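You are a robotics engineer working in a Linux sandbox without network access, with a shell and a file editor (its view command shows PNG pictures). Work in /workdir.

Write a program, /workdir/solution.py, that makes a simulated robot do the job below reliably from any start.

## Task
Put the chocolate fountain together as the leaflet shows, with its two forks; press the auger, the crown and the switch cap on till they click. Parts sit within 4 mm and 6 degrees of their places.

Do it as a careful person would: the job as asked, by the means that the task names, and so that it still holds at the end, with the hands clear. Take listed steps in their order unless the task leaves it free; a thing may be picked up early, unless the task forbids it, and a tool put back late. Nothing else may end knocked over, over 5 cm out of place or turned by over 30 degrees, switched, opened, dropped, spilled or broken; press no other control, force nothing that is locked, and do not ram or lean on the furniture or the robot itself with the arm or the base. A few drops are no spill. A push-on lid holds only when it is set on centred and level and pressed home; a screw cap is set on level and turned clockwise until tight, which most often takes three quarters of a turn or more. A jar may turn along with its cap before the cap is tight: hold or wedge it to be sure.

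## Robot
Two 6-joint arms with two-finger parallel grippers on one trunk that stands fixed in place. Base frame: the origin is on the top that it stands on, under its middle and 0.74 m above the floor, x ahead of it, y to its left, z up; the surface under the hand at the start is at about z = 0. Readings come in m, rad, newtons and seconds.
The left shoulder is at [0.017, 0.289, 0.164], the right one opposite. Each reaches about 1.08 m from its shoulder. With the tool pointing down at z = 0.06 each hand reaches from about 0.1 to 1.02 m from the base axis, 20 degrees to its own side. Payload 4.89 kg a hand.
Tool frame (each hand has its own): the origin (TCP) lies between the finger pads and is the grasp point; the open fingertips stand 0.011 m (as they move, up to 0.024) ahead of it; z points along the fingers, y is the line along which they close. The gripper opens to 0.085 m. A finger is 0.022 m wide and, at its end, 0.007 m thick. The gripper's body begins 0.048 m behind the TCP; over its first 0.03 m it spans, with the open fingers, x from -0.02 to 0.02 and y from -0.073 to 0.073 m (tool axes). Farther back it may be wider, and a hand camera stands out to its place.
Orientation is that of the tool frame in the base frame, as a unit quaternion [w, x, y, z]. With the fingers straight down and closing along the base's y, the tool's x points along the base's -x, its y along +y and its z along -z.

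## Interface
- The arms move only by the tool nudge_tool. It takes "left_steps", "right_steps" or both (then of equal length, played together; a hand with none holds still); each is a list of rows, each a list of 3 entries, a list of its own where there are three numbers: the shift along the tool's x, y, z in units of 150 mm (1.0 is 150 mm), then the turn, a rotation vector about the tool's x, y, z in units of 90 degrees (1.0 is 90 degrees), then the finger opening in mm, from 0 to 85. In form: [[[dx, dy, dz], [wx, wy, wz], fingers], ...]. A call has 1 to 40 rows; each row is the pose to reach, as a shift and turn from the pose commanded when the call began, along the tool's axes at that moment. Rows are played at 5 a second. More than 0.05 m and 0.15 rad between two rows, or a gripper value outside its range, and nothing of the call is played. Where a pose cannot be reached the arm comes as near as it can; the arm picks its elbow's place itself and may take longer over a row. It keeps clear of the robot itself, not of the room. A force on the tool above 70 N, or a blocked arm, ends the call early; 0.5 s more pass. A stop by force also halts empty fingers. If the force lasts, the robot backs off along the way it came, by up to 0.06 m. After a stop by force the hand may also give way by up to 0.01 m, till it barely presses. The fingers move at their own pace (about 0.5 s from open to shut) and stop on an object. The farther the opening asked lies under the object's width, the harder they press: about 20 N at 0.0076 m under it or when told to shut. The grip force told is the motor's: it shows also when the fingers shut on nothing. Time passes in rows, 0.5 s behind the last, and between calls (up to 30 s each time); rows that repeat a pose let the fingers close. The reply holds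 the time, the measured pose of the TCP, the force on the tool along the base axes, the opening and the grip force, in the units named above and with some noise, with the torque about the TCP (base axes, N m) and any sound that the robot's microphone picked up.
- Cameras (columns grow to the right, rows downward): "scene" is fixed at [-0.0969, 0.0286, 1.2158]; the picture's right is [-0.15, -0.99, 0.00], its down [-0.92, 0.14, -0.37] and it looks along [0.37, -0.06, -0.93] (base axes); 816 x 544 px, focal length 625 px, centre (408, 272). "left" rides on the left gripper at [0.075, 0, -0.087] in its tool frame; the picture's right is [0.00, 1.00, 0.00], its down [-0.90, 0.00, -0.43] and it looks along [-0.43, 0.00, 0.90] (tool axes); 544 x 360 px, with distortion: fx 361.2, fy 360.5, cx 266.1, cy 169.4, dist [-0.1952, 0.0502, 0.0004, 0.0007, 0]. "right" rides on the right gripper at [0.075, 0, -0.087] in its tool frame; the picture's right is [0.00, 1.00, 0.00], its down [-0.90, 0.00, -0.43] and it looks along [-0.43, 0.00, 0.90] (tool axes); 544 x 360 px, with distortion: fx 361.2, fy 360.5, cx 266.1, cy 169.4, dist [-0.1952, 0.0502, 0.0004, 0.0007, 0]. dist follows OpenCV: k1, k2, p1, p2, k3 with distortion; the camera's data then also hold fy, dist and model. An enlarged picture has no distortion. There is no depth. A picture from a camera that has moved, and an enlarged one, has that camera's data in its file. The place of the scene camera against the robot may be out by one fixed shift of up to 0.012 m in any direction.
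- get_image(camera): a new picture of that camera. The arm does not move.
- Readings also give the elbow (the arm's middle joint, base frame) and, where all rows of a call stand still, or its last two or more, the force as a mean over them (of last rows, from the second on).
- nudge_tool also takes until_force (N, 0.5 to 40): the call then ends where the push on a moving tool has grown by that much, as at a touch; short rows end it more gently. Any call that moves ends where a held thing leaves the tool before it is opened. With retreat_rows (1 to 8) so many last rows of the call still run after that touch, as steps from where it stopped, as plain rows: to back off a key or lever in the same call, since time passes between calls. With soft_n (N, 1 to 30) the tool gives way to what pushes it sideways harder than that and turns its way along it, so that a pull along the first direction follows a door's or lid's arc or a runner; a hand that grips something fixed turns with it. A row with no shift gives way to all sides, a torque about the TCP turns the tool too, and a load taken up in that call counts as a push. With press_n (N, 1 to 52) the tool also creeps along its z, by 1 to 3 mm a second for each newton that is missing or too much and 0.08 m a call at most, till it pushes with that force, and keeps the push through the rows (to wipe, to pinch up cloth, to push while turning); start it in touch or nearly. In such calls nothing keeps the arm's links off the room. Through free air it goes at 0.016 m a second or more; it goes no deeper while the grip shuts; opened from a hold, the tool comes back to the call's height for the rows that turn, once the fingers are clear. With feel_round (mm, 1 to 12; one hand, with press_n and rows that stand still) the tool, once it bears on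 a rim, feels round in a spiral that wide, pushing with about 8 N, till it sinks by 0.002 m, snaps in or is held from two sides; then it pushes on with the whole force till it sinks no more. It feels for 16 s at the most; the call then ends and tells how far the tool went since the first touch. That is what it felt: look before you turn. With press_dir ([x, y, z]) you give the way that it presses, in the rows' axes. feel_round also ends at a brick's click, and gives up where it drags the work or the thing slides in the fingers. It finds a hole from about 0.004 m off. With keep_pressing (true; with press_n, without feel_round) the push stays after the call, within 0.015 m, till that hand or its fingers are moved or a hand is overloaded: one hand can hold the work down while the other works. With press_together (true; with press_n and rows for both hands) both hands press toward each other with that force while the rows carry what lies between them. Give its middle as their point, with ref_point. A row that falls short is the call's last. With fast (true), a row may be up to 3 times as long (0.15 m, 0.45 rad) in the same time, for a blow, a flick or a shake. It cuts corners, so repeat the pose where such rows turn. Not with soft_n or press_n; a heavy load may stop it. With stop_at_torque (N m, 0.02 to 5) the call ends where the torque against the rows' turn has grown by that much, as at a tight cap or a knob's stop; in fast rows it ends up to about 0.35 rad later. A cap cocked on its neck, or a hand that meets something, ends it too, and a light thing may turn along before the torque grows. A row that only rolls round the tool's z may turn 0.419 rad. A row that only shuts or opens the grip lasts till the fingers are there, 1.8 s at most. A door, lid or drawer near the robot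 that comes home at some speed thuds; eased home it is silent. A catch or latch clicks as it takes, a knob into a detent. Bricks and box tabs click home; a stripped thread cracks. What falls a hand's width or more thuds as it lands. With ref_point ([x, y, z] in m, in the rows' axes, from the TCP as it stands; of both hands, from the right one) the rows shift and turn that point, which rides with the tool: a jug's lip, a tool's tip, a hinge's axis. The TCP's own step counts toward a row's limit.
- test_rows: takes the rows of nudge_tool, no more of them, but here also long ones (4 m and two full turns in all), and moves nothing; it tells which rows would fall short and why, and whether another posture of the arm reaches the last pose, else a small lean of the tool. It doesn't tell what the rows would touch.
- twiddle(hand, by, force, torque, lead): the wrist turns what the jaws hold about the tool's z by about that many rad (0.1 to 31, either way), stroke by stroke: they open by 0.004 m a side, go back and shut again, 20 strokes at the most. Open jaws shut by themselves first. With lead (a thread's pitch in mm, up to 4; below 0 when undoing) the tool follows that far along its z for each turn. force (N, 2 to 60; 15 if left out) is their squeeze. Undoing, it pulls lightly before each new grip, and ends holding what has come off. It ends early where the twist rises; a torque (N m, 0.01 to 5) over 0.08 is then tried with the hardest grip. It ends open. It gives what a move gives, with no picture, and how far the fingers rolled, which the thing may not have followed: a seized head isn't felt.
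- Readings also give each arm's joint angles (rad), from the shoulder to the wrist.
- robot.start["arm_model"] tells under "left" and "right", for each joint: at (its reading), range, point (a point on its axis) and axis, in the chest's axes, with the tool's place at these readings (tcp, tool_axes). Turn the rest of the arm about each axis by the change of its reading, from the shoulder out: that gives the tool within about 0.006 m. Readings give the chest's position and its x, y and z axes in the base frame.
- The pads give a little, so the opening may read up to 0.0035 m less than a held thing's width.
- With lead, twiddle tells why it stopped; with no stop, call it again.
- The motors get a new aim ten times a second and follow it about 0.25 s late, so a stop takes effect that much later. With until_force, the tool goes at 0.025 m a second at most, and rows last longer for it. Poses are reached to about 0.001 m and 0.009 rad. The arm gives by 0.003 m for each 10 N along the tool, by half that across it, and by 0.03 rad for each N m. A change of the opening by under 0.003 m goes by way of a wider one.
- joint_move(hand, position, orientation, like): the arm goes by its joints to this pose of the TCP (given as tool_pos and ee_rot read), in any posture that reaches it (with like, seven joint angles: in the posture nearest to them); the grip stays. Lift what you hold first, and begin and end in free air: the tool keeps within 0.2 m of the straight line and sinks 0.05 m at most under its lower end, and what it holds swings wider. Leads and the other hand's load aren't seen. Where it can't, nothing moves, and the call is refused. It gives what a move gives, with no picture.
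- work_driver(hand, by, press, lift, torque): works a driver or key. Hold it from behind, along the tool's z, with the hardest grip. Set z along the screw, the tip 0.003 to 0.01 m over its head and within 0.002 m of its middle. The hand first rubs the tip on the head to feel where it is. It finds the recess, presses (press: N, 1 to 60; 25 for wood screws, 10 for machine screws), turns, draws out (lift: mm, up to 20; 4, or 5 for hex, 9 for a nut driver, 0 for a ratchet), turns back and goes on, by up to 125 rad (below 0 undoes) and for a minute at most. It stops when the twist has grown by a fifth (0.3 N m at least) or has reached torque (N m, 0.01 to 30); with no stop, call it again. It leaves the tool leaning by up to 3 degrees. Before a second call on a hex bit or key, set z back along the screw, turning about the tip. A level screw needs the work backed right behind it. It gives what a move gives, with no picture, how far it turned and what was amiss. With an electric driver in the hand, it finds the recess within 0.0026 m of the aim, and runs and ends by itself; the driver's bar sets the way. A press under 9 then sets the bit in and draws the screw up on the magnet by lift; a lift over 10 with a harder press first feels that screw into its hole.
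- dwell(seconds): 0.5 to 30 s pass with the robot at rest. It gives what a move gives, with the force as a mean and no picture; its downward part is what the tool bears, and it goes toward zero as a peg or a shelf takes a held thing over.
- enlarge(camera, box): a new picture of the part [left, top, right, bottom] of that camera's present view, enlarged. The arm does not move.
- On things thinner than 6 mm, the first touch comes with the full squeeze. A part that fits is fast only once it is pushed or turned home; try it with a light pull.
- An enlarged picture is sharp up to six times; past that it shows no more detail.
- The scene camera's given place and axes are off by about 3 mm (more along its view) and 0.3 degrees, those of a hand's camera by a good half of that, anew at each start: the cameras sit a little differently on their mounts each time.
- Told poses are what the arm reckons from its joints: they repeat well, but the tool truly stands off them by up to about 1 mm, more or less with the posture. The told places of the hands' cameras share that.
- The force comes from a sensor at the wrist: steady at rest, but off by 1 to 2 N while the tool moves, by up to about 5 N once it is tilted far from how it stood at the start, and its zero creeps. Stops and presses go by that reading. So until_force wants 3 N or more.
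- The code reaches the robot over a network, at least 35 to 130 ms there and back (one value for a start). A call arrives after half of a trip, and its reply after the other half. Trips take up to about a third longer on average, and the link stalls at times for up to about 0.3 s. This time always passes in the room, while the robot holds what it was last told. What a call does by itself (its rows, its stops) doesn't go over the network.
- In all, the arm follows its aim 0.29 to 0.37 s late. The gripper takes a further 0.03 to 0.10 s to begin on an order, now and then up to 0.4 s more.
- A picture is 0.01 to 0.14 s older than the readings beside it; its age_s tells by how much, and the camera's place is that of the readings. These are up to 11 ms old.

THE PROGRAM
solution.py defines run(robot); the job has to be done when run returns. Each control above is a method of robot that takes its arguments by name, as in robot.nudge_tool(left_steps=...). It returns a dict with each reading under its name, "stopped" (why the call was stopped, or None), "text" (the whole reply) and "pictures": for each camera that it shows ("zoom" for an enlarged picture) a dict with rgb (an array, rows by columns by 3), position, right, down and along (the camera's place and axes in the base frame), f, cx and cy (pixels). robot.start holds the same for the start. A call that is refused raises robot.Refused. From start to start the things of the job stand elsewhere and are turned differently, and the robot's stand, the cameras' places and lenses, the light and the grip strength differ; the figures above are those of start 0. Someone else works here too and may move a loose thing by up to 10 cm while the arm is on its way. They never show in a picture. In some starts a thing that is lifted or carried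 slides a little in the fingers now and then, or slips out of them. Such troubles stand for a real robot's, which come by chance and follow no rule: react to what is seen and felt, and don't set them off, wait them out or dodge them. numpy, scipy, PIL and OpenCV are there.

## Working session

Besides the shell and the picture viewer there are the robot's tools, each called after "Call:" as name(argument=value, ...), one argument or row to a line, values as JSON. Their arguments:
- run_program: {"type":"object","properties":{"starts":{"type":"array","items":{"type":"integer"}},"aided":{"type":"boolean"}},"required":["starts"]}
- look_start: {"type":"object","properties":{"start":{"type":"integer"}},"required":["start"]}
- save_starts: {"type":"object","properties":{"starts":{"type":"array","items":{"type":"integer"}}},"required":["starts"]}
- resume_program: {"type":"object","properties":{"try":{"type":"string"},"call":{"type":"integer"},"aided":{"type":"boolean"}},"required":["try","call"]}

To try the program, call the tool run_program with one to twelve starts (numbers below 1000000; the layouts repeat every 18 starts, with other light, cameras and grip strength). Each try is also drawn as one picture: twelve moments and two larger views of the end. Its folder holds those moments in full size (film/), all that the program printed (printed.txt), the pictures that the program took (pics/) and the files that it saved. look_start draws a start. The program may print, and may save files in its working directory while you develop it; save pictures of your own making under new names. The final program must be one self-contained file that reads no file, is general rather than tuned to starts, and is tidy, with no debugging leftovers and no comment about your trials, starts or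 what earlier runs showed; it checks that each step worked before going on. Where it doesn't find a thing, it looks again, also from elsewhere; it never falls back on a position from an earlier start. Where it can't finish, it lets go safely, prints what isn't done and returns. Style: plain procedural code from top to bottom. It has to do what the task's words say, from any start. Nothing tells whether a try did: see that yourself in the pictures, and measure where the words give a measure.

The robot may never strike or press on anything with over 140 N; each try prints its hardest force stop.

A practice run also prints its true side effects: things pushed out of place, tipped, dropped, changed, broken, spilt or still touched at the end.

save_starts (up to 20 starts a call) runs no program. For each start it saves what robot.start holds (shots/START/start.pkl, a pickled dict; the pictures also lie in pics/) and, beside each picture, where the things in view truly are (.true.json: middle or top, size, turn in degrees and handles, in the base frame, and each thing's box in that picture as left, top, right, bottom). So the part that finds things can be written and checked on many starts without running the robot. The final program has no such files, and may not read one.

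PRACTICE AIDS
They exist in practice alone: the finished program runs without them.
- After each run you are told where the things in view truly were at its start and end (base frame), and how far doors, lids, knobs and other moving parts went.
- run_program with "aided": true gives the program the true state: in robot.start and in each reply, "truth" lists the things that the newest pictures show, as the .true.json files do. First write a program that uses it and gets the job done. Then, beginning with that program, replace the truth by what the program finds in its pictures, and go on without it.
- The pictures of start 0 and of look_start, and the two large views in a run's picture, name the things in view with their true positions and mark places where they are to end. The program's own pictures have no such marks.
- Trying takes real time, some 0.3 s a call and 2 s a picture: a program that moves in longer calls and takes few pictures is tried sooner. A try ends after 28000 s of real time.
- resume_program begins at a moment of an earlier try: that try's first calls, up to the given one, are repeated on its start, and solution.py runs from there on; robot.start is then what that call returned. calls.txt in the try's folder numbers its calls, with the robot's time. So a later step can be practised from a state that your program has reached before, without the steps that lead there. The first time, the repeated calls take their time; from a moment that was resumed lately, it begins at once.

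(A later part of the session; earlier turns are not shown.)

```bash
cd /workdir && ls && ls runs | tail -20 && wc -l src/* && python3 dev/sum.py 013 | head -150
```

```text
dev
pics
runs
shots
solution.py
src
start0
tmp
011_start35
011_start41
012_start21
012_start22
012_start25
012_start36
012_start37
012_start38
013_start23
013_start24
013_start44
013_start45
013_start46
013_start47
013_start48
013_start49
013_start50
013_start51
013_start52
013_start53
  159 src/10_shapes.py
  220 src/20_robot.py
  182 src/30_motion.py
  408 src/40_vision.py
  211 src/50_find.py
  219 src/60_look.py
  133 src/70_grasp.py
   92 src/80_plan.py
  364 src/90_work.py
 1988 total
--- 013_start23
  88  158   bear_down  4N left 6.3 at [-0.4 -0.4] F [0.1 0.1 0.5] stop [] 
  90  161   poke_round  from 6.3 to 0.5 by [0. 0. 0.] free [-0.2  0.   0. ] 
  91  162  insert  True off [-0.7 -0.5 -0.7]  pokes 1
 159  274    test_rows right hand would fall short: row 8, 9, 10, 11, 12, 13, 14, 15, 16, 17 (row 8: the arm would meet the other arm; short by 0.006 m and 0.105 rad; no clear posture reaches the last pose from
 160  274    test_rows right hand would fall short: row 11, 12, 13, 14, 15, 16, 17, 18, 19 (row 11: the arm would meet the other arm; short by 0.004 m and 0.07 rad; no clear posture reaches the last pose from h
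 161  274    test_rows right hand would fall short: row 18, 19, 20, 21 (row 18: the arm would meet the other arm; short by 0.03 m and 0.0 rad; no clear posture reaches the last pose from here)
 161  274   travel  FAILED right None 
 162  274    test_rows right hand would fall short: row 5, 6, 7, 8, 9, 10, 11 (row 5: the arm would meet the other arm; short by 0.014 m and 0.122 rad; no clear posture reaches the last pose from here)
 163  274    test_rows right hand would fall short: row 8, 9, 10, 11, 12, 13 (row 8: the arm would meet the other arm; short by 0.005 m and 0.035 rad; no clear posture reaches the last pose from here)
 164  274    test_rows right hand would fall short: row 10, 11, 12, 13, 14 (row 10: the arm would meet the other arm; short by 0.005 m and 0.035 rad; no clear posture reaches the last pose from here)
 164  274   travel  FAILED right None 
 165  274    test_rows right hand would fall short: row 11, 12, 13, 14, 15, 16, 17, 18, 19, 20, 21, 22, 23 (row 11: the arm would meet the other arm; short by 0.007 m and 0.14 rad; no clear posture reaches the 
 166  274    test_rows right hand would fall short: row 14, 15, 16, 17, 18, 19, 20, 21, 22, 23, 24 (row 14: the arm would meet the other arm; short by 0.004 m and 0.087 rad; no clear posture reaches the last po
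 167  274    test_rows right hand would fall short: row 14, 15, 16, 17, 18, 19, 20, 21, 22, 23, 24, 25, 26 (row 14: the arm would meet the other arm; short by 0.004 m and 0.087 rad; no clear posture reaches the
 167  274   travel  FAILED right None 
 168  274    test_rows right hand would fall short: row 7, 8, 9, 10, 11, 12, 13 (row 7: the arm would meet the other arm; short by 0.008 m and 0.122 rad; no clear posture reaches the last pose from here)
 169  274    test_rows right hand would fall short: row 10, 11, 12, 13, 14, 15 (row 10: the arm would meet the other arm; short by 0.01 m and 0.157 rad; no clear posture reaches the last pose from here)
 170  274    test_rows right hand would fall short: row 13, 14, 15, 16, 17 (row 13: the arm would meet the other arm; short by 0.011 m and 0.07 rad; no clear posture reaches the last pose from here)
 170  274   travel  FAILED right None 
 174  283    test_rows right hand would fall short: row 3, 4, 5, 6, 7, 8, 9, 10, 11 (row 3: the arm would meet the other arm; short by 0.005 m and 0.052 rad; no clear posture reaches the last pose from here)
 175  283    test_rows right hand would fall short: row 4, 5, 6, 7, 8, 9, 10, 11, 12 (row 4: the arm would meet the other arm; short by 0.004 m and 0.035 rad; no clear posture reaches the last pose from here)
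 176  283    test_rows right hand would fall short: row 12, 13, 14, 15, 16 (row 12: the arm would meet the other arm; short by 0.029 m and 0.087 rad; no clear posture reaches the last pose from here)
 176  283   travel  FAILED right None 
 181  294  examine #25 right tower True mid [ -2.1 175.7  20.1] t95.0: r0.25 q0.28 t87, r0.38 q0.45 t95, r0.23 q0.24 t95, r0.15 q0.13 t91, r0.11 q0.15 t93, r0.12 q0.19 t95, r0.38 q0.43 t96, r0.38 q0.43 t96, r0.
 181  294   travel  FAILED left None 
 181  294   travel  FAILED left None 
 181  294  take #27 tower False open 85.3/29.0 F0 tower q0.20 d[-0.1 -0.   0.6] | tower q0.13 d[ 0.  -1.3 -0.1] | tower q0.19 d[-0.3 -0.5 -1.7] 
 184  302   travel  FAILED left None 
 184  302   travel  FAILED left None 
 184  302   travel  FAILED left None 
 184  302   travel  FAILED left None 
 184  302   travel  FAILED left None 
 184  302   travel  FAILED left None 
 184  302   travel  FAILED left None 
 192  319    test_rows right hand would fall short: row 24, 25 (row 24: the arm would meet the other arm; short by 0.007 m and 0.0 rad; no clear posture reaches the last pose from here; it does with the tool tu
 193  319    test_rows right hand would fall short: row 26, 27 (row 26: the arm would meet the other arm; short by 0.007 m and 0.0 rad; no clear posture reaches the last pose from here; it does with the tool tu
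 194  319    test_rows right hand would fall short: row 27, 28 (row 27: the arm would meet the other arm; short by 0.007 m and 0.0 rad; no clear posture reaches the last pose from here; it does with the tool tu
 194  319   travel  FAILED right None 
 198  327    test_rows right hand would fall short: row 12, 13, 14, 15, 16, 17, 18, 19, 20, 21 (row 12: the arm would meet the other arm; short by 0.002 m and 0.052 rad; no clear posture reaches the last pose f
 199  327    test_rows right hand would fall short: row 15, 16, 17, 18, 19, 20, 21, 22, 23 (row 15: the arm would meet the other arm; short by 0.002 m and 0.052 rad; no clear posture reaches the last pose from 
 200  327    test_rows right hand would fall short: row 21, 22, 23, 24 (row 21: the arm would meet the other arm; short by 0.027 m and 0.0 rad; no clear posture reaches the last pose from here; it does with the
 200  327   travel  FAILED right None 
 201  327    test_rows right hand would fall short: row 6, 7, 8, 9, 10, 11, 12, 13 (row 6: the arm would meet the other arm; short by 0.011 m and 0.14 rad; no clear posture reaches the last pose from here)
 202  327    test_rows right hand would fall short: row 11, 12, 13, 14, 15 (row 11: the arm would meet the other arm; short by 0.004 m and 0.052 rad; no clear posture reaches the last pose from here)
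 203  327    test_rows right hand would fall short: row 14, 15, 16, 17 (row 14: the arm would meet the other arm; short by 0.037 m and 0.0 rad; no clear posture reaches the last pose from here)
 203  327   travel  FAILED right None 
 204  327    test_rows right hand would fall short: row 11, 12, 13, 14, 15, 16, 17 (row 11: the arm would meet the other arm; short by 0.005 m and 0.14 rad; no clear posture reaches the last pose from here)
 205  327    test_rows right hand would fall short: row 14, 15, 16, 17, 18, 19 (row 14: the arm would meet the other arm; short by 0.003 m and 0.07 rad; no clear posture reaches the last pose from here)
 206  327    test_rows right hand would fall short: row 17, 18, 19, 20 (row 17: the arm would meet the other arm; short by 0.042 m and 0.017 rad; no clear posture reaches the last pose from here)
 206  327   travel  FAILED right None 
 207  327    test_rows right hand would fall short: row 13, 14, 15, 16, 17, 18, 19, 20, 21, 22, 23, 24, 25, 26 (row 13: the arm would meet the other arm; short by 0.002 m and 0.052 rad; no clear posture reaches
 208  327    test_rows right hand would fall short: row 18, 19, 20, 21, 22, 23, 24, 25, 26, 27, 28 (row 18: the arm would meet the other arm; short by 0.004 m and 0.122 rad; no clear posture reaches the last po
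 209  327    test_rows right hand would fall short: row 17, 18, 19, 20, 21, 22, 23, 24, 25, 26, 27 (row 17: the arm would meet the other arm; short by 0.008 m and 0.14 rad; no clear posture reaches the last pos
 209  327   travel  FAILED right None 
 209  327  examine #28 left tower True mid [ -2.1 175.5  20.1] t95.0: r0.37 q0.43 t97, r0.37 q0.43 t97, r0.26 q0.21 t89, r0.19 q0.16 t101, r0.20 q0.27 t95, r0.18 q0.19 t93, r0.38 q0.39 t96, r0.38 q0.39 t96, r0.
 211  338   travel  FAILED left None 
 211  338   travel  FAILED left None 
 211  338  take #30 tower False open 85.3/34.0 F0 tower q0.14 d[-0.1 -0.2  0.1] | tower q0.20 d[-0.1 -0.1  0.2] | tower q0.20 d[-0.8  0.   0.9] 
 241  371  survey #31  
 247  387   travel  FAILED left None 
 247  387   travel  FAILED left None 
 247  387   travel  FAILED left None 
 247  387   travel  FAILED left None 
 247  387   travel  FAILED left None 
 247  387   travel  FAILED left None 
 255  404    test_rows right hand would fall short: row 24, 25 (row 24: the arm would meet the other arm; short by 0.008 m and 0.0 rad; no clear posture reaches the last pose from here; it does with the tool tu
 256  404    test_rows right hand would fall short: row 26, 27 (row 26: the arm would meet the other arm; short by 0.008 m and 0.0 rad; no clear posture reaches the last pose from here; it does with the tool tu
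 257  404    test_rows right hand would fall short: row 27, 28 (row 27: the arm would meet the other arm; short by 0.008 m and 0.0 rad; no clear posture reaches the last pose from here; it does with the tool tu
 257  404   travel  FAILED right None 
 260  412  examine #32 left tower True mid [ -2.3 175.7  20.1] t95.0: r0.36 q0.43 t96, r0.36 q0.43 t96, r0.33 q0.23 t85, r0.18 q0.17 t93, r0.18 q0.19 t95, r0.32 q0.25 t88, r0.37 q0.42 t96, r0.37 q0.42 t96, r0.2
 262  422   travel  FAILED left None 
 262  422   travel  FAILED left None 
 262  422  take #34 tower False open 85.3/39.0 F0 tower q0.17 d[-0.5 -0.6  1.8] | tower q0.15 d[-0.4 -0.3  0.6] | tower q0.30 d[-0.1  0.4 -1.6] 
 265  430   travel  FAILED left None 
 265  430   travel  FAILED left None 
 265  430   travel  FAILED left None 
 265  430   travel  FAILED left None 
 265  430   travel  FAILED left None 
 265  430   travel  FAILED left None 
 265  430   travel  FAILED left None 
 273  447    test_rows right hand would fall short: row 24, 25 (row 24: the arm would meet the other arm; short by 0.008 m and 0.0 rad; no clear posture reaches the last pose from here; it does with the tool tu
 274  447    test_rows right hand would fall short: row 26, 27 (row 26: the arm would meet the other arm; short by 0.008 m and 0.0 rad; no clear posture reaches the last pose from here; it does with the tool tu
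 275  447    test_rows right hand would fall short: row 27, 28 (row 27: the arm would meet the other arm; short by 0.008 m and 0.0 rad; no clear posture reaches the last pose from here; it does with the tool tu
 275  447   travel  FAILED right None 
 279  456    test_rows right hand would fall short: row 12, 13, 14, 15, 16, 17, 18, 19, 20, 21 (row 12: the arm would meet the other arm; short by 0.002 m and 0.07 rad; no clear posture reaches the last pose fr
 280  456    test_rows right hand would fall short: row 15, 16, 17, 18, 19, 20, 21, 22, 23 (row 15: the arm would meet the other arm; short by 0.002 m and 0.07 rad; no clear posture reaches the last pose from h
 281  456    test_rows right hand would fall short: row 21, 22, 23, 24 (row 21: the arm would meet the other arm; short by 0.027 m and 0.0 rad; no clear posture reaches the last pose from here)
 281  456   travel  FAILED right None 
 282  456    test_rows right hand would fall short: row 6, 7, 8, 9, 10, 11, 12, 13 (row 6: the arm would meet the other arm; short by 0.011 m and 0.14 rad; no clear posture reaches the last pose from here)
 283  456    test_rows right hand would fall short: row 11, 12, 13, 14, 15 (row 11: the arm would meet the other arm; short by 0.004 m and 0.052 rad; no clear posture reaches the last pose from here)
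 284  456    test_rows right hand would fall short: row 14, 15, 16, 17 (row 14: the arm would meet the other arm; short by 0.038 m and 0.0 rad; no clear posture reaches the last pose from here)
 284  456   travel  FAILED right None 
 285  456    test_rows right hand would fall short: row 11, 12, 13, 14, 15, 16, 17 (row 11: the arm would meet the other arm; short by 0.005 m and 0.14 rad; no clear posture reaches the last pose from here)
 286  456    test_rows right hand would fall short: row 13, 14, 15, 16, 17, 18 (row 13: the arm would meet the other arm; short by 0.002 m and 0.052 rad; no clear posture reaches the last pose from here)
 287  456    test_rows right hand would fall short: row 17, 18, 19, 20 (row 17: the arm would meet the other arm; short by 0.042 m and 0.017 rad; no clear posture reaches the last pose from here)
 287  456   travel  FAILED right None 
 288  456    test_rows right hand would fall short: row 13, 14, 15, 16, 17, 18, 19, 20, 21, 22, 23, 24, 25, 26 (row 13: the arm would meet the other arm; short by 0.002 m and 0.052 rad; no clear posture reaches
 289  456    test_rows right hand would fall short: row 18, 19, 20, 21, 22, 23, 24, 25, 26, 27, 28 (row 18: the arm would meet the other arm; short by 0.004 m and 0.122 rad; no clear posture reaches the last po
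 290  456    test_rows right hand would fall short: row 24, 25, 26, 27, 28, 29, 30 (row 24: the arm would meet the other arm; short by 0.004 m and 0.105 rad; no clear posture reaches the last pose from here; it
 290  456   travel  FAILED right None 
 290  456  examine #35 left tower True mid [ -2.4 175.5  20.1] t95.0: r0.37 q0.43 t97, r0.37 q0.43 t97, r0.28 q0.21 t89, r0.19 q0.15 t100, r0.19 q0.24 t96, r0.16 q0.20 t93, r0.38 q0.40 t96, r0.38 q0.40 t96, r0.
 292  467   travel  FAILED left None 
 292  467   travel  FAILED left None 
 292  467  take #37 tower False open 85.3/34.0 F0 tower q0.23 d[-0.6  0.2 -0.4] | tower q0.15 d[ 0.2 -0.5  1. ] | tower q0.18 d[-0.2 -0.8  0. ] 
 295  475   travel  FAILED left None 
 295  475   travel  FAILED left None 
 295  475   travel  FAILED left None 
 295  475   travel  FAILED left None 
 295  475   travel  FAILED left None 
 295  475   travel  FAILED left None 
 295  475   travel  FAILED left None 
 303  493    test_rows right hand would fall short: row 24, 25 (row 24: the arm would meet the other arm; short by 0.008 m and 0.0 rad; no clear posture reaches the last pose from here; it does with the tool tu
 304  493    test_rows right hand would fall short: row 26, 27 (row 26: the arm would meet the other arm; short by 0.008 m and 0.0 rad; no clear posture reaches the last pose from here; it does with the tool tu
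 305  493    test_rows right hand would fall short: row 27, 28 (row 27: the arm would meet the other arm; short by 0.008 m and 0.0 rad; no clear posture reaches the last pose from here; it does with the tool tu
 305  493   travel  FAILED right None 
 309  502    test_rows right hand would fall short: row 12, 13, 14, 15, 16, 17, 18, 19, 20, 21 (row 12: the arm would meet the other arm; short by 0.003 m and 0.105 rad; no clear posture reaches the last pose f
 310  502    test_rows right hand would fall short: row 15, 16, 17, 18, 19, 20, 21, 22, 23 (row 15: the arm would meet the other arm; short by 0.003 m and 0.087 rad; no clear posture reaches the last pose from 
 311  502    test_rows right hand would fall short: row 21, 22, 23, 24 (row 21: the arm would meet the other arm; short by 0.028 m and 0.0 rad; no clear posture reaches the last pose from here; it does with the
 311  502   travel  FAILED right None 
 312  502    test_rows right hand would fall short: row 6, 7, 8, 9, 10, 11, 12, 13 (row 6: the arm would meet the other arm; short by 0.012 m and 0.157 rad; no clear posture reaches the last pose from here)
 313  502    test_rows right hand would fall short: row 11, 12, 13, 14, 15 (row 11: the arm would meet the other arm; short by 0.006 m and 0.07 rad; no clear posture reaches the last pose from here)
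 314  502    test_rows right hand would fall short: row 14, 15, 16, 17 (row 14: the arm would meet the other arm; short by 0.04 m and 0.0 rad; no clear posture reaches the last pose from here)
 314  502   travel  FAILED right None 
 315  502    test_rows right hand would fall short: row 11, 12, 13, 14, 15, 16, 17 (row 11: the arm would meet the other arm; short by 0.006 m and 0.157 rad; no clear posture reaches the last pose from here)
 316  502    test_rows right hand would fall short: row 14, 15, 16, 17, 18, 19 (row 14: the arm would meet the other arm; short by 0.004 m and 0.122 rad; no clear posture reaches the last pose from here)
 317  502    test_rows right hand would fall short: row 16, 17, 18, 19, 20 (row 16: the arm would meet the other arm; short by 0.004 m and 0.035 rad; no clear posture reaches the last pose from here)
 317  502   travel  FAILED right None 
 318  502    test_rows right hand would fall short: row 13, 14, 15, 16, 17, 18, 19, 20, 21, 22, 23, 24, 25, 26 (row 13: the arm would meet the other arm; short by 0.002 m and 0.07 rad; no clear posture reaches 
 319  502    test_rows right hand would fall short: row 17, 18, 19, 20, 21, 22, 23, 24, 25, 26, 27, 28 (row 17: the arm would meet the other arm; short by 0.002 m and 0.07 rad; no clear posture reaches the last
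 320  502    test_rows right hand would fall short: row 24, 25, 26, 27, 28, 29, 30 (row 24: the arm would meet the other arm; short by 0.005 m and 0.157 rad; no clear posture reaches the last pose from here; it
 320  502   travel  FAILED right None 
 320  502  examine #38 left tower True mid [ -2.3 175.5  20.1] t95.0: r0.37 q0.42 t97, r0.37 q0.42 t97, r0.27 q0.23 t86, r0.18 q0.14 t100, r0.07 q0.12 t97, r0.17 q0.19 t93, r0.38 q0.39 t96, r0.38 q0.39 t96, r0.
 322  513   travel  FAILED left None 
 322  513   travel  FAILED left None 
 322  513  take #40 tower False open 85.3/39.0 F0 tower q0.25 d[ 0.  -0.8  0.3] | tower q0.15 d[-0.4 -0.7 -1. ] | tower q0.25 d[ 0.1 -0.5 -2.2] 
 352  546  survey #41  
 358  563   travel  FAILED left None 
 358  563   travel  FAILED left None 
 358  563   travel  FAILED left None 
 358  563   travel  FAILED left None 
 358  563   travel  FAILED left None 
 358  563   travel  FAILED left None 
 366  580    test_rows right hand would fall short: row 24, 25 (row 24: the arm would meet the other arm; short by 0.008 m and 0.0 rad; no clear posture reaches the last pose from here; it does with the tool tu
 367  580    test_rows right hand would fall short: row 26, 27 (row 26: the arm would meet the other arm; short by 0.008 m and 0.0 rad; no clear posture reaches the last pose from here; it does with the tool tu
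 368  580    test_rows right hand would fall short: row 27, 28 (row 27: the arm would meet the other arm; short by 0.008 m and 0.0 rad; no clear posture reaches the last pose from here; it does with the tool tu
 368  580   travel  FAILED right None 
 371  588  examine #42 left tower True mid [ -2.2 175.8  20.1] t95.0: r0.38 q0.44 t96, r0.38 q0.44 t96, r0.30 q0.24 t87, r0.20 q0.20 t96, r0.19 q0.16 t93, r0.31 q0.28 t88, r0.39 q0.44 t95, r0.39 q0.44 t95, r0.3
 373  597   travel  FAILED left None 
 373  597   travel  FAILED left None Traceback (most recent call last):
  File "/workdir/dev/sum.py", line 30, in <module>
    if show: print(l[:210])
             ~~~~~^^^^^^^^^
BrokenPipeError: [Errno 32] Broken pipe
```

```bash
cd /workdir && cat src/10_shapes.py src/20_robot.py
```

```text
"""Puts the chocolate fountain together in the leaflet's order.

The hand cameras find every part by fitting its known outline to the edges in
the pictures.  A collision model of the arms and of what was found picks the
hand, the grasp and the way.  Each part is looked at again before it is taken,
while it is held and after it is let go.
"""
from functools import lru_cache
from itertools import islice

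import cv2
import numpy as np
from scipy.spatial.transform import Rotation

MM = 0.001
UP = np.array([0.0, 0.0, 1.0])
EYE = np.eye(3)
RANDOM = np.random.default_rng(1)


# ---------------------------------------------------------------------------
# Shapes
# ---------------------------------------------------------------------------

def profile(*corners):
    """Cross-section of a round thing: corners as (radius mm, height mm, how well that rim shows).

    The last is negative for a rounded rim, which shows only where it is the thing's contour."""
    return np.array(corners, float) * [MM, MM, 1.0]


def tier_profile(skirt, collar, bore):
    shoulder = collar + 0.6 * (skirt - collar)
    return profile((skirt - 3, 0, 0.3), (skirt, 0.3, 1), (skirt - 0.16 * (skirt - collar), 6.8, 0), (shoulder, 12.6, 0),
                   (collar + 0.3 * (skirt - collar), 16.3, 0), (collar, 18.3, 0.4), (collar, 32, 0.6),
                   (bore, 32, 1), (bore, 13, 1), (collar + 2, 13, 0), (shoulder - 1, 10, 0))


def box(low, high):
    """A convex body is a list of planes (normal, offset)."""
    return np.c_[np.r_[EYE, -EYE], np.r_[high, -np.array(low)]]


PROFILES = {
    "cap": profile((0, 10, 0), (3.4, 10, 0), (3.4, 0, 0.6), (13, 0, 1), (13, 14.7, -1), (12.3, 16, -1),
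                   (11, 16.6, -1), (0, 17, 0)),
    "basin": profile((12.35, 0, 0.5), (62, 0, 0), (71, 7, 0.3), (80, 34, 1), (76, 34, 0.7), (68, 7, 0), (62, 4, 0),
                     (25, 4, 0), (25, 28.5, 0.7), (22.6, 28, 0.5), (22.6, 4, 0), (12.35, 4, 1)),
    "auger": profile((0, 11, 0), (4.4, 11, 0), (4.4, 0, 0.3), (11, 0, -1), (11.2, 101, 0), (4, 102, 0), (4, 123, -1),
                     (3.1, 124.6, 2), (0, 124.6, 0)),
    "tower": profile((12.3, 0, 0.5), (22, 0, 0.5), (22, 42, 1), (19.5, 42, 0), (19.5, 71, 1), (17, 71, 0),
                     (17, 100, 1), (14.5, 100, 0), (14.5, 130, 1.5), (12.3, 130, 2)),
    "large tier": tier_profile(57.5, 24.1, 20.1),
    "middle tier": tier_profile(47.5, 21.7, 17.6),
    "small tier": tier_profile(37.5, 19.2, 15.1),
    "crown": profile((15.1, 0, 0.5), (18.7, 0, 0.4), (18.7, 11, 0.4), (25, 23, 1), (21.9, 23, 0.5), (15.9, 11, 0.5),
                     (6, 11, 1.5), (6, 8, 0.3), (15.1, 8, 0)),
    "fork": profile((0, 0, 0), (1.5, 0, 0), (1.5, 41, 0), (4.2, 42, -1), (4.4, 60, 0), (6, 80, 0), (6, 116, -2),
                    (5.5, 118, -2), (4.3, 119.2, -2), (0, 119.4, 0)),
    "holder": profile((0, 0, 0), (12.7, 0, 1), (12.7, 50, 1), (7, 50, 1), (5.5, 48, 0), (5.5, 1, 0), (0, 1, 0)),
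    "motor": profile((0, 13, 0), (62, 13, 0.01), (63.3, 45, 0.15), (52, 58, 0.15), (11.8, 58, 2), (11.8, 68.2, 2),
                     (10.3, 70, 0), (4, 70, 1), (4, 80, 2), (3, 81, 0), (0, 81, 0)),
    "switch": profile((0, 13, 0), (16, 13.7, 2), (3, 13.8, 0), (3, 23, 1), (2, 24, 0), (0, 24, 0)),
    "sleeve": profile((5.5, 13, 0), (9.5, 13, 0.01), (9.5, 53, 0), (10.5, 53, 1), (10.5, 63, 1.5), (7.8, 63, 1),
                      (5.5, 60, 1)),
    "mast": profile((0, 0, 0), (52, 0, 0), (52, 95, 0), (0, 95, 0)),
}
SWITCH_AT = np.array([0.0, 0.106, 0.0])
SLEEVE_AT = {"green fork": np.array([-0.024, -0.1075, 0.0]), "yellow fork": np.array([0.024, -0.1075, 0.0])}
NOWHERE = np.zeros(3)

# The round pieces of each thing, with their offsets in its frame.
PIECES = {name: [(name, NOWHERE)] for name in PROFILES}
PIECES["base"] = [("motor", NOWHERE), ("switch", SWITCH_AT)] + [("sleeve", at) for at in SLEEVE_AT.values()]
for colour in ("green", "yellow"):
    PIECES[colour + " fork"] = PIECES["fork"]
    PIECES[colour + " holder"] = PIECES["holder"]

BOARD_HALF = np.array([0.16, 0.37])
BOARD_TOP = 0.015
LEAFLET_HALF, LEAFLET_DEPTH, LEAFLET_HEIGHT = 0.21, 0.148, 0.263
BODIES = {
    "table": [np.array([[0, 0, 1, 0.0]])],
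    "back wall": [np.array([[-1, 0, 0, 0.0]])],
    "side wall": [np.array([[0, -1, 0, 0.0]])],
    "board": [box([*-BOARD_HALF, -0.1], [*BOARD_HALF, BOARD_TOP])],
    "base": [box([-0.07, -0.132, -0.01], [0.07, 0.132, 0.013])],
    "leaflet": [np.r_[box([0, -LEAFLET_HALF, -0.1], [0.2, LEAFLET_HALF, LEAFLET_HEIGHT + 0.003]),
                      [[-0.871, 0, 0.491, 0.003]]]],
    "mast": [box([-0.12, -0.032, 0.085], [0.072, 0.032, 0.12]),
             np.array([[0.974, 0, 0.226, 0.046], [-0.974, 0, -0.226, -0.004], [0, 1, 0, 0.021], [0, -1, 0, 0.021],
                       [0, 0, -1, -0.1]])],
}


def holder_of(name):
    return name.replace("fork", "holder")


def height(name):
    return PROFILES[PIECES[name][0][0]][:, 1].max()


def radius(name):
    return PROFILES[PIECES[name][0][0]][:, 0].max()


def half_size(name):
    return max(radius(name), height(name) / 2)


def unit(vectors):
    return vectors / np.maximum(np.linalg.norm(vectors, axis=-1, keepdims=True), 1e-12)


def grid(xs, ys, z=0.0):
    return np.stack(np.broadcast_arrays(xs[:, None], ys, z), -1).reshape(-1, 3)


def near_spots(centre, reach, step):
    offsets = np.arange(-reach, reach + step / 2, step)
    return grid(offsets, offsets) + centre * [1, 1, 0]


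def turn(vector):
    return Rotation.from_rotvec(vector).as_matrix()


def yawed(degrees):
    return turn(np.multiply.outer(np.radians(degrees), UP))


def frame_along(axis):
    """The least turn that brings the vertical onto an axis."""
    pivot = np.cross(UP, axis) + [1e-9, 0, 0]
    return turn(unit(pivot) * np.arccos(np.clip(axis[..., 2:], -1, 1)))


def degrees_between(one, other):
    return np.degrees(np.arccos(np.clip(np.sum(one * other, -1), -1, 1)))


def lean_of(pose):
    return degrees_between(pose[1][..., 2], UP)


def compose(outer, inner):
    """Poses are (place, rotation matrix); the outer one may be a batch."""
    return outer[0] + outer[1] @ inner[0], outer[1] @ inner[1]


def invert(pose):
    return -pose[1].T @ pose[0], pose[1].T


def middle(name, pose):
    return pose[0] + pose[1][..., 2] * height(name) / 2


# ---------------------------------------------------------------------------
# The robot's body and its clearances
# ---------------------------------------------------------------------------

SIDE = {"left": -1.0, "right": 1.0}
OTHER = {"left": "right", "right": "left"}
UPPER_ARM, FOREARM, WRIST_OFFSET, WRIST_LENGTH, TOOL_LENGTH = 0.425, 0.392, 0.134, 0.1, 0.242
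JOINT_LOW = np.array([-2.85, -1.55, 0.25, -1.05, 0.35, -2.95])
JOINT_HIGH = np.array([2.85, 1.85, 2.78, 4.65, 2.8, 2.95])
TOOL_DOWN = np.diag([-1.0, 1.0, -1.0])
CAMERA_AT = np.array([0.075, 0.0, -0.087])
CAMERA_AXES = np.array([[0, 1, 0], [-0.9024, 0, -0.4308], [-0.4308, 0, 0.9024]])
WIDE_OPEN = 0.085

ARM_FOOT = {}   # hand: where its first two joint axes meet
NOW = {}        # the latest readings
WORLD = {}      # name: pose of everything that stands somewhere
HELD = {}       # hand: (name, pose in the tool's frame)
ASKED = {}      # hand: the finger opening last asked for
BIAS = {hand: np.zeros(3) for hand in SIDE}     # what each arm's told places are off by, near the fountain


def arm_frames(hand, joints):
    """The arm's plane, its joints' places and the tool's pose, for rows of joint angles."""
    joints = np.atleast_2d(joints)
    yaw = SIDE[hand] * joints[:, 0]
    ahead = np.stack([np.cos(yaw), np.sin(yaw), 0 * yaw], -1)
    across = np.cross(UP, ahead)
    angles = np.cumsum(np.c_[joints[:, 1:3], np.pi / 2 - joints[:, 3]], axis=1).T[..., None]
    upper, fore, link = np.sin(angles) * ahead + np.cos(angles) * UP
    inward = SIDE[hand] * across
    elbow = ARM_FOOT[hand] + UPPER_ARM * upper
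    wrist = elbow + FOREARM * fore
    z = np.cos(joints[:, 4:5]) * inward + np.sin(joints[:, 4:5]) * np.cross(across, link)
    x = -link * np.cos(joints[:, 5:6]) - SIDE[hand] * np.cross(z, link) * np.sin(joints[:, 5:6])
    place = wrist + WRIST_OFFSET * inward + WRIST_LENGTH * link + TOOL_LENGTH * z
    return inward, elbow, wrist, link, (place, np.stack([x, np.cross(z, x), z], -1))


def tool_poses(hand, joints):
    return arm_frames(hand, joints)[-1]


def solve_joints(hand, poses):
    """Joint angles with the elbow up; NaN where a pose is out of reach."""
    side, axes = SIDE[hand], np.reshape(poses[1], (-1, 3, 3))
    x, z = axes[..., 0], axes[..., 2]
    wrist = np.atleast_2d(poses[0]) - TOOL_LENGTH * z - ARM_FOOT[hand]
    with np.errstate(invalid="ignore"):
        yaw = np.arctan2(wrist[:, 1], wrist[:, 0]) - np.arcsin(side * WRIST_OFFSET / np.hypot(*wrist[:, :2].T))
        ahead = np.stack([np.cos(yaw), np.sin(yaw), 0 * yaw], -1)
        across = np.cross(UP, ahead)
        link = unit(np.cross(z, across))
        wrist = wrist - WRIST_LENGTH * link
        out, up = np.sum(wrist * ahead, -1), wrist[:, 2]
        elbow = np.arccos((out ** 2 + up ** 2 - UPPER_ARM ** 2 - FOREARM ** 2) / (2 * UPPER_ARM * FOREARM))
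        shoulder = np.arctan2(out, up) - np.arctan2(FOREARM * np.sin(elbow), UPPER_ARM + FOREARM * np.cos(elbow))
        pitch = shoulder + elbow - np.arctan2(-link[:, 2], np.sum(link * ahead, -1))
        swing = np.arccos(side * np.sum(z * across, -1))
        roll = np.arctan2(-side * np.sum(x * np.cross(z, link), -1), -np.sum(x * link, -1))
        joints = np.stack([side * yaw, shoulder, elbow, pitch, swing, roll], -1)
        joints[~np.all((joints > JOINT_LOW) & (joints < JOINT_HIGH), axis=1)] = np.nan
    return joints


def joints_now(hand):
    return np.delete(NOW[hand + "_joint angles"], 2)


def tool_now(hand):
    return NOW[hand + "_tool_pos"] + BIAS[hand], Rotation.from_quat(np.roll(NOW[hand + "_ee_rot"], -1)).as_matrix()


def tip_reach(opening):
    """How far the fingertips stand ahead of the TCP."""
    return np.sqrt(0.0575 ** 2 - (opening / 2 - 0.0057) ** 2) - 0.0331


def finger_balls(opening):
    """The finger on the tool's +y side, as balls (x, y, z, radius) in mm."""
    face, tip = opening / 2 / MM, tip_reach(opening) / MM
    joint, pivot = np.array([face + 7.5, tip - 44.5]), np.array([13.2, -77.5])
    swing = 0.57 - np.arcsin((joint[0] - pivot[0]) / 57.5)
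    crank = np.array([30.6, -83.5]) + 30 * np.array([np.cos(swing), np.sin(swing)])
    balls = [(x, face + 3.75, tip - 3.75 - 6 * k, 3.75) for x in (-7.3, 0, 7.3) for k in range(6)]
    balls += [(x, face + y, tip, 0) for x in (-11, -5.5, 0, 5.5, 11) for y in (0, 7.5)]
    balls += [(x, face, tip - z, 0) for x in (-11, 11) for z in (6, 12, 18)]
    balls += [(x, face + 9.5, tip - 10 - 8 * k, 4.7) for x in (-6, 6) for k in range(4)]
    balls += [(x, *at, 6) for x in (-13.5, -4.5, 4.5, 13.5) for at in np.linspace(joint, pivot, 7)]
    balls += [(x, *at, 8.5) for x in (-10, 0, 10) for at in np.linspace(joint + [15, -5], crank, 5)]
    return np.array(balls) * MM


@lru_cache(None)
def hand_balls(opening):
    balls = [(x, y, z, r) for x in (-7, 7) for y, z, r in ((-14, -59, 12), (0, -58, 12), (14, -59, 12),
                                                         (-26, -75, 14), (26, -75, 14))]
    balls += [(27 * np.cos(a), 27 * np.sin(a), -102, 11) for a in np.arange(8) * np.pi / 4]
    balls += [(0, 0, -128, 39), (0, 0, -160, 41), (0, 0, -195, 41), (-40, 0, -88, 20), (-40, 0, -104, 20),
              (77, 0, -92, 21), (52, 0, -105, 12)]
    finger = finger_balls(opening)
    return np.r_[finger, finger * [1, -1, 1, 1], np.array(balls) * MM]


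@lru_cache(None)
def part_balls(name):
    """Points on the outside of a part, in its own frame."""
    corners = PROFILES[PIECES[name][0][0]][:, :2]
    points = []
    for start, end in zip(corners, np.roll(corners, -1, 0)):
        for r, z in np.linspace(start, end, 1 + int(np.linalg.norm(end - start) / 0.02), endpoint=False):
            if r >= 0.6 * corners[:, 0].max() or z in (0, corners[:, 1].max()):
                angles = np.linspace(0, 2 * np.pi, 6 + int(r / 0.003), endpoint=False)
                points += [(r * np.cos(a), r * np.sin(a), z, 0) for a in angles]
    return np.array(points)


def placed(balls, poses):
    """Balls carried to each of a batch of poses."""
    centres = np.reshape(poses[0], (-1, 1, 3)) + balls[:, :3] @ np.reshape(poses[1], (-1, 3, 3)).transpose(0, 2, 1)
    return np.concatenate([centres, np.broadcast_to(balls[:, 3:], (*centres.shape[:2], 1))], -1)


def arm_balls(hand, joints):
    """The links, from the foot (balls 0-2) by the shoulder (3-13) and the elbow (14-23) to the wrist."""
    inward, elbow, wrist, link, (_, axes) = arm_frames(hand, joints)
    foot = ARM_FOOT[hand] + 0 * elbow
    knuckle = wrist + WRIST_OFFSET * inward
    balls = [(foot - drop * UP, size) for drop, size in ((0.14, 0.077), (0.07, 0.064), (0, 0.064))]
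    balls += [(foot + offset * inward, 0.062) for offset in (0.07, 0.12, 0.155)]
    balls += [(foot + share * (elbow - foot) + 0.138 * inward, 0.052) for share in np.linspace(0.11, 0.89, 8)]
    balls += [(elbow + offset * inward, 0.062) for offset in (0.15, 0.08, 0.015)]
    balls += [(elbow + share * (wrist - elbow) + 0.007 * inward, 0.043) for share in np.linspace(0.15, 0.88, 7)]
    balls += [(wrist + offset * inward, 0.045) for offset in (-0.01, 0.06, WRIST_OFFSET)]
    balls += [(knuckle + offset * link, 0.045) for offset in (-0.025, 0.05, WRIST_LENGTH)]
    balls += [(knuckle + WRIST_LENGTH * link - 0.025 * axes[..., 2], 0.045)]
    return np.stack([np.c_[centre, np.full(len(centre), size)] for centre, size in balls], 1)


def hull_balls(hand, joints, load=None):
    """A few large balls round the hand and its load, for keeping off the robot itself."""
    balls = np.array([(0, 0, -190, 42), (0, 0, -150, 42), (0, 0, -110, 52), (77, 0, -92, 23), (-40, 0, -95, 25),
                      (0, 50, -72, 28), (0, -50, -72, 28), (0, 50, -38, 26), (0, -50, -38, 26), (0, 0, -60, 30),
                      (0, 42, 0, 20), (0, -42, 0, 20), (0, 0, 5, 25)]) * MM
    if load:
        balls = np.r_[balls, placed(part_balls(load[0])[::3], load[1])[0]]
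    return placed(balls, tool_poses(hand, joints))


def ball_gap(one, other):
    gaps = np.linalg.norm(one[:, :, None, :3] - other[:, None, :, :3], axis=-1)
    return (gaps - one[:, :, None, 3] - other[:, None, :, 3]).min((1, 2))


@lru_cache(None)
def distance_table(piece):
    """Signed distance to a profile, over radius and height, in cells of a quarter millimetre."""
    corners = PROFILES[piece][:, :2]
    cells = (np.r_[corners, corners[:1]] + [0, 0.02]) / 0.00025
    inside = np.zeros(tuple(int(size) + 80 for size in cells.max(0)[::-1]), np.uint8)
    cv2.fillPoly(inside, [np.round(cells).astype(np.int32)], 1)
    outward, inward = (cv2.distanceTransform(mask, cv2.DIST_L2, cv2.DIST_MASK_PRECISE) for mask in (1 - inside, inside))
    return (outward - inward) * 0.00025


def distance_to(name, pose, points):
    local = (points - pose[0]) @ pose[1]
    nearest = np.full(points.shape[:-1], 9.0)
    for planes in BODIES.get(name, ()):
        nearest = np.minimum(nearest, (local @ planes[:, :3].T - planes[:, 3]).max(-1))
    for piece, offset in PIECES.get(name, ()):
        table = distance_table(piece)
        out = np.hypot(local[..., 0] - offset[0], local[..., 1] - offset[1]) / 0.00025
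        up = (local[..., 2] + 0.02) / 0.00025
        column, row = np.minimum(out, table.shape[1] - 1), np.clip(up, 0, table.shape[0] - 1)
        beyond = np.hypot(out - column, up - row) * 0.00025
        nearest = np.minimum(nearest, table[(row + 0.5).astype(int), (column + 0.5).astype(int)] + 0.9 * beyond)
    return nearest


def gap_to(things, balls, enough=0.05):
    """The least gap between each set of balls and the things, up to what is enough."""
    gaps = np.full(len(balls), enough)
    centres = balls[..., :3].mean(1)
    reach = (np.linalg.norm(balls[..., :3] - centres[:, None], axis=-1) + balls[..., 3]).max(1)
    for name, pose in things.items():
        near = np.flatnonzero(distance_to(name, pose, centres) - reach < gaps)
        gap = distance_to(name, pose, balls[near, :, :3]) - balls[near, :, 3]
        gaps[near] = np.minimum(gaps[near], gap.min(1))
    return gaps


def world_without(*names):
    return {name: pose for name, pose in WORLD.items() if name not in names}


def gap_between_arms(hand, joints, other_joints, load=None):
    other = OTHER[hand]
    return ball_gap(np.concatenate([arm_balls(hand, joints), hull_balls(hand, joints, load)], 1),
                    np.concatenate([arm_balls(other, other_joints), hull_balls(other, other_joints, HELD.get(other))], 1))


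def arm_gap(hand, joints, load=None):
    """How far the arm's links stay from the room, and its hand from its own links and the mast."""
    links, hull = arm_balls(hand, joints), hull_balls(hand, joints, load)
    own = np.minimum(ball_gap(hull, links[:, :22]), ball_gap(links[:, 24:], links[:, :14]))
    own = np.minimum(own, ball_gap(hull, arm_balls(OTHER[hand], joints_now(OTHER[hand]))[:, :3]))
    return np.minimum(np.minimum(own, gap_to({"mast": WORLD["mast"]}, hull)), gap_to(WORLD, links[:, 3:]))


def free_gap(hand, joints):
    """The least gap of the whole arm, with its load, to everything else."""
    load = HELD.get(hand)
    balls = hand_balls(round(ASKED[hand], 3))
    if load:
        balls = np.r_[hand_balls(round(NOW[hand + "_opening"], 3)), placed(part_balls(load[0]), load[1])[0]]
    gaps = np.minimum(gap_to(WORLD, placed(balls, tool_poses(hand, joints))), arm_gap(hand, joints, load) - 0.005)
    return np.minimum(gaps, gap_between_arms(hand, joints, joints_now(OTHER[hand]), load) - 0.015)
```

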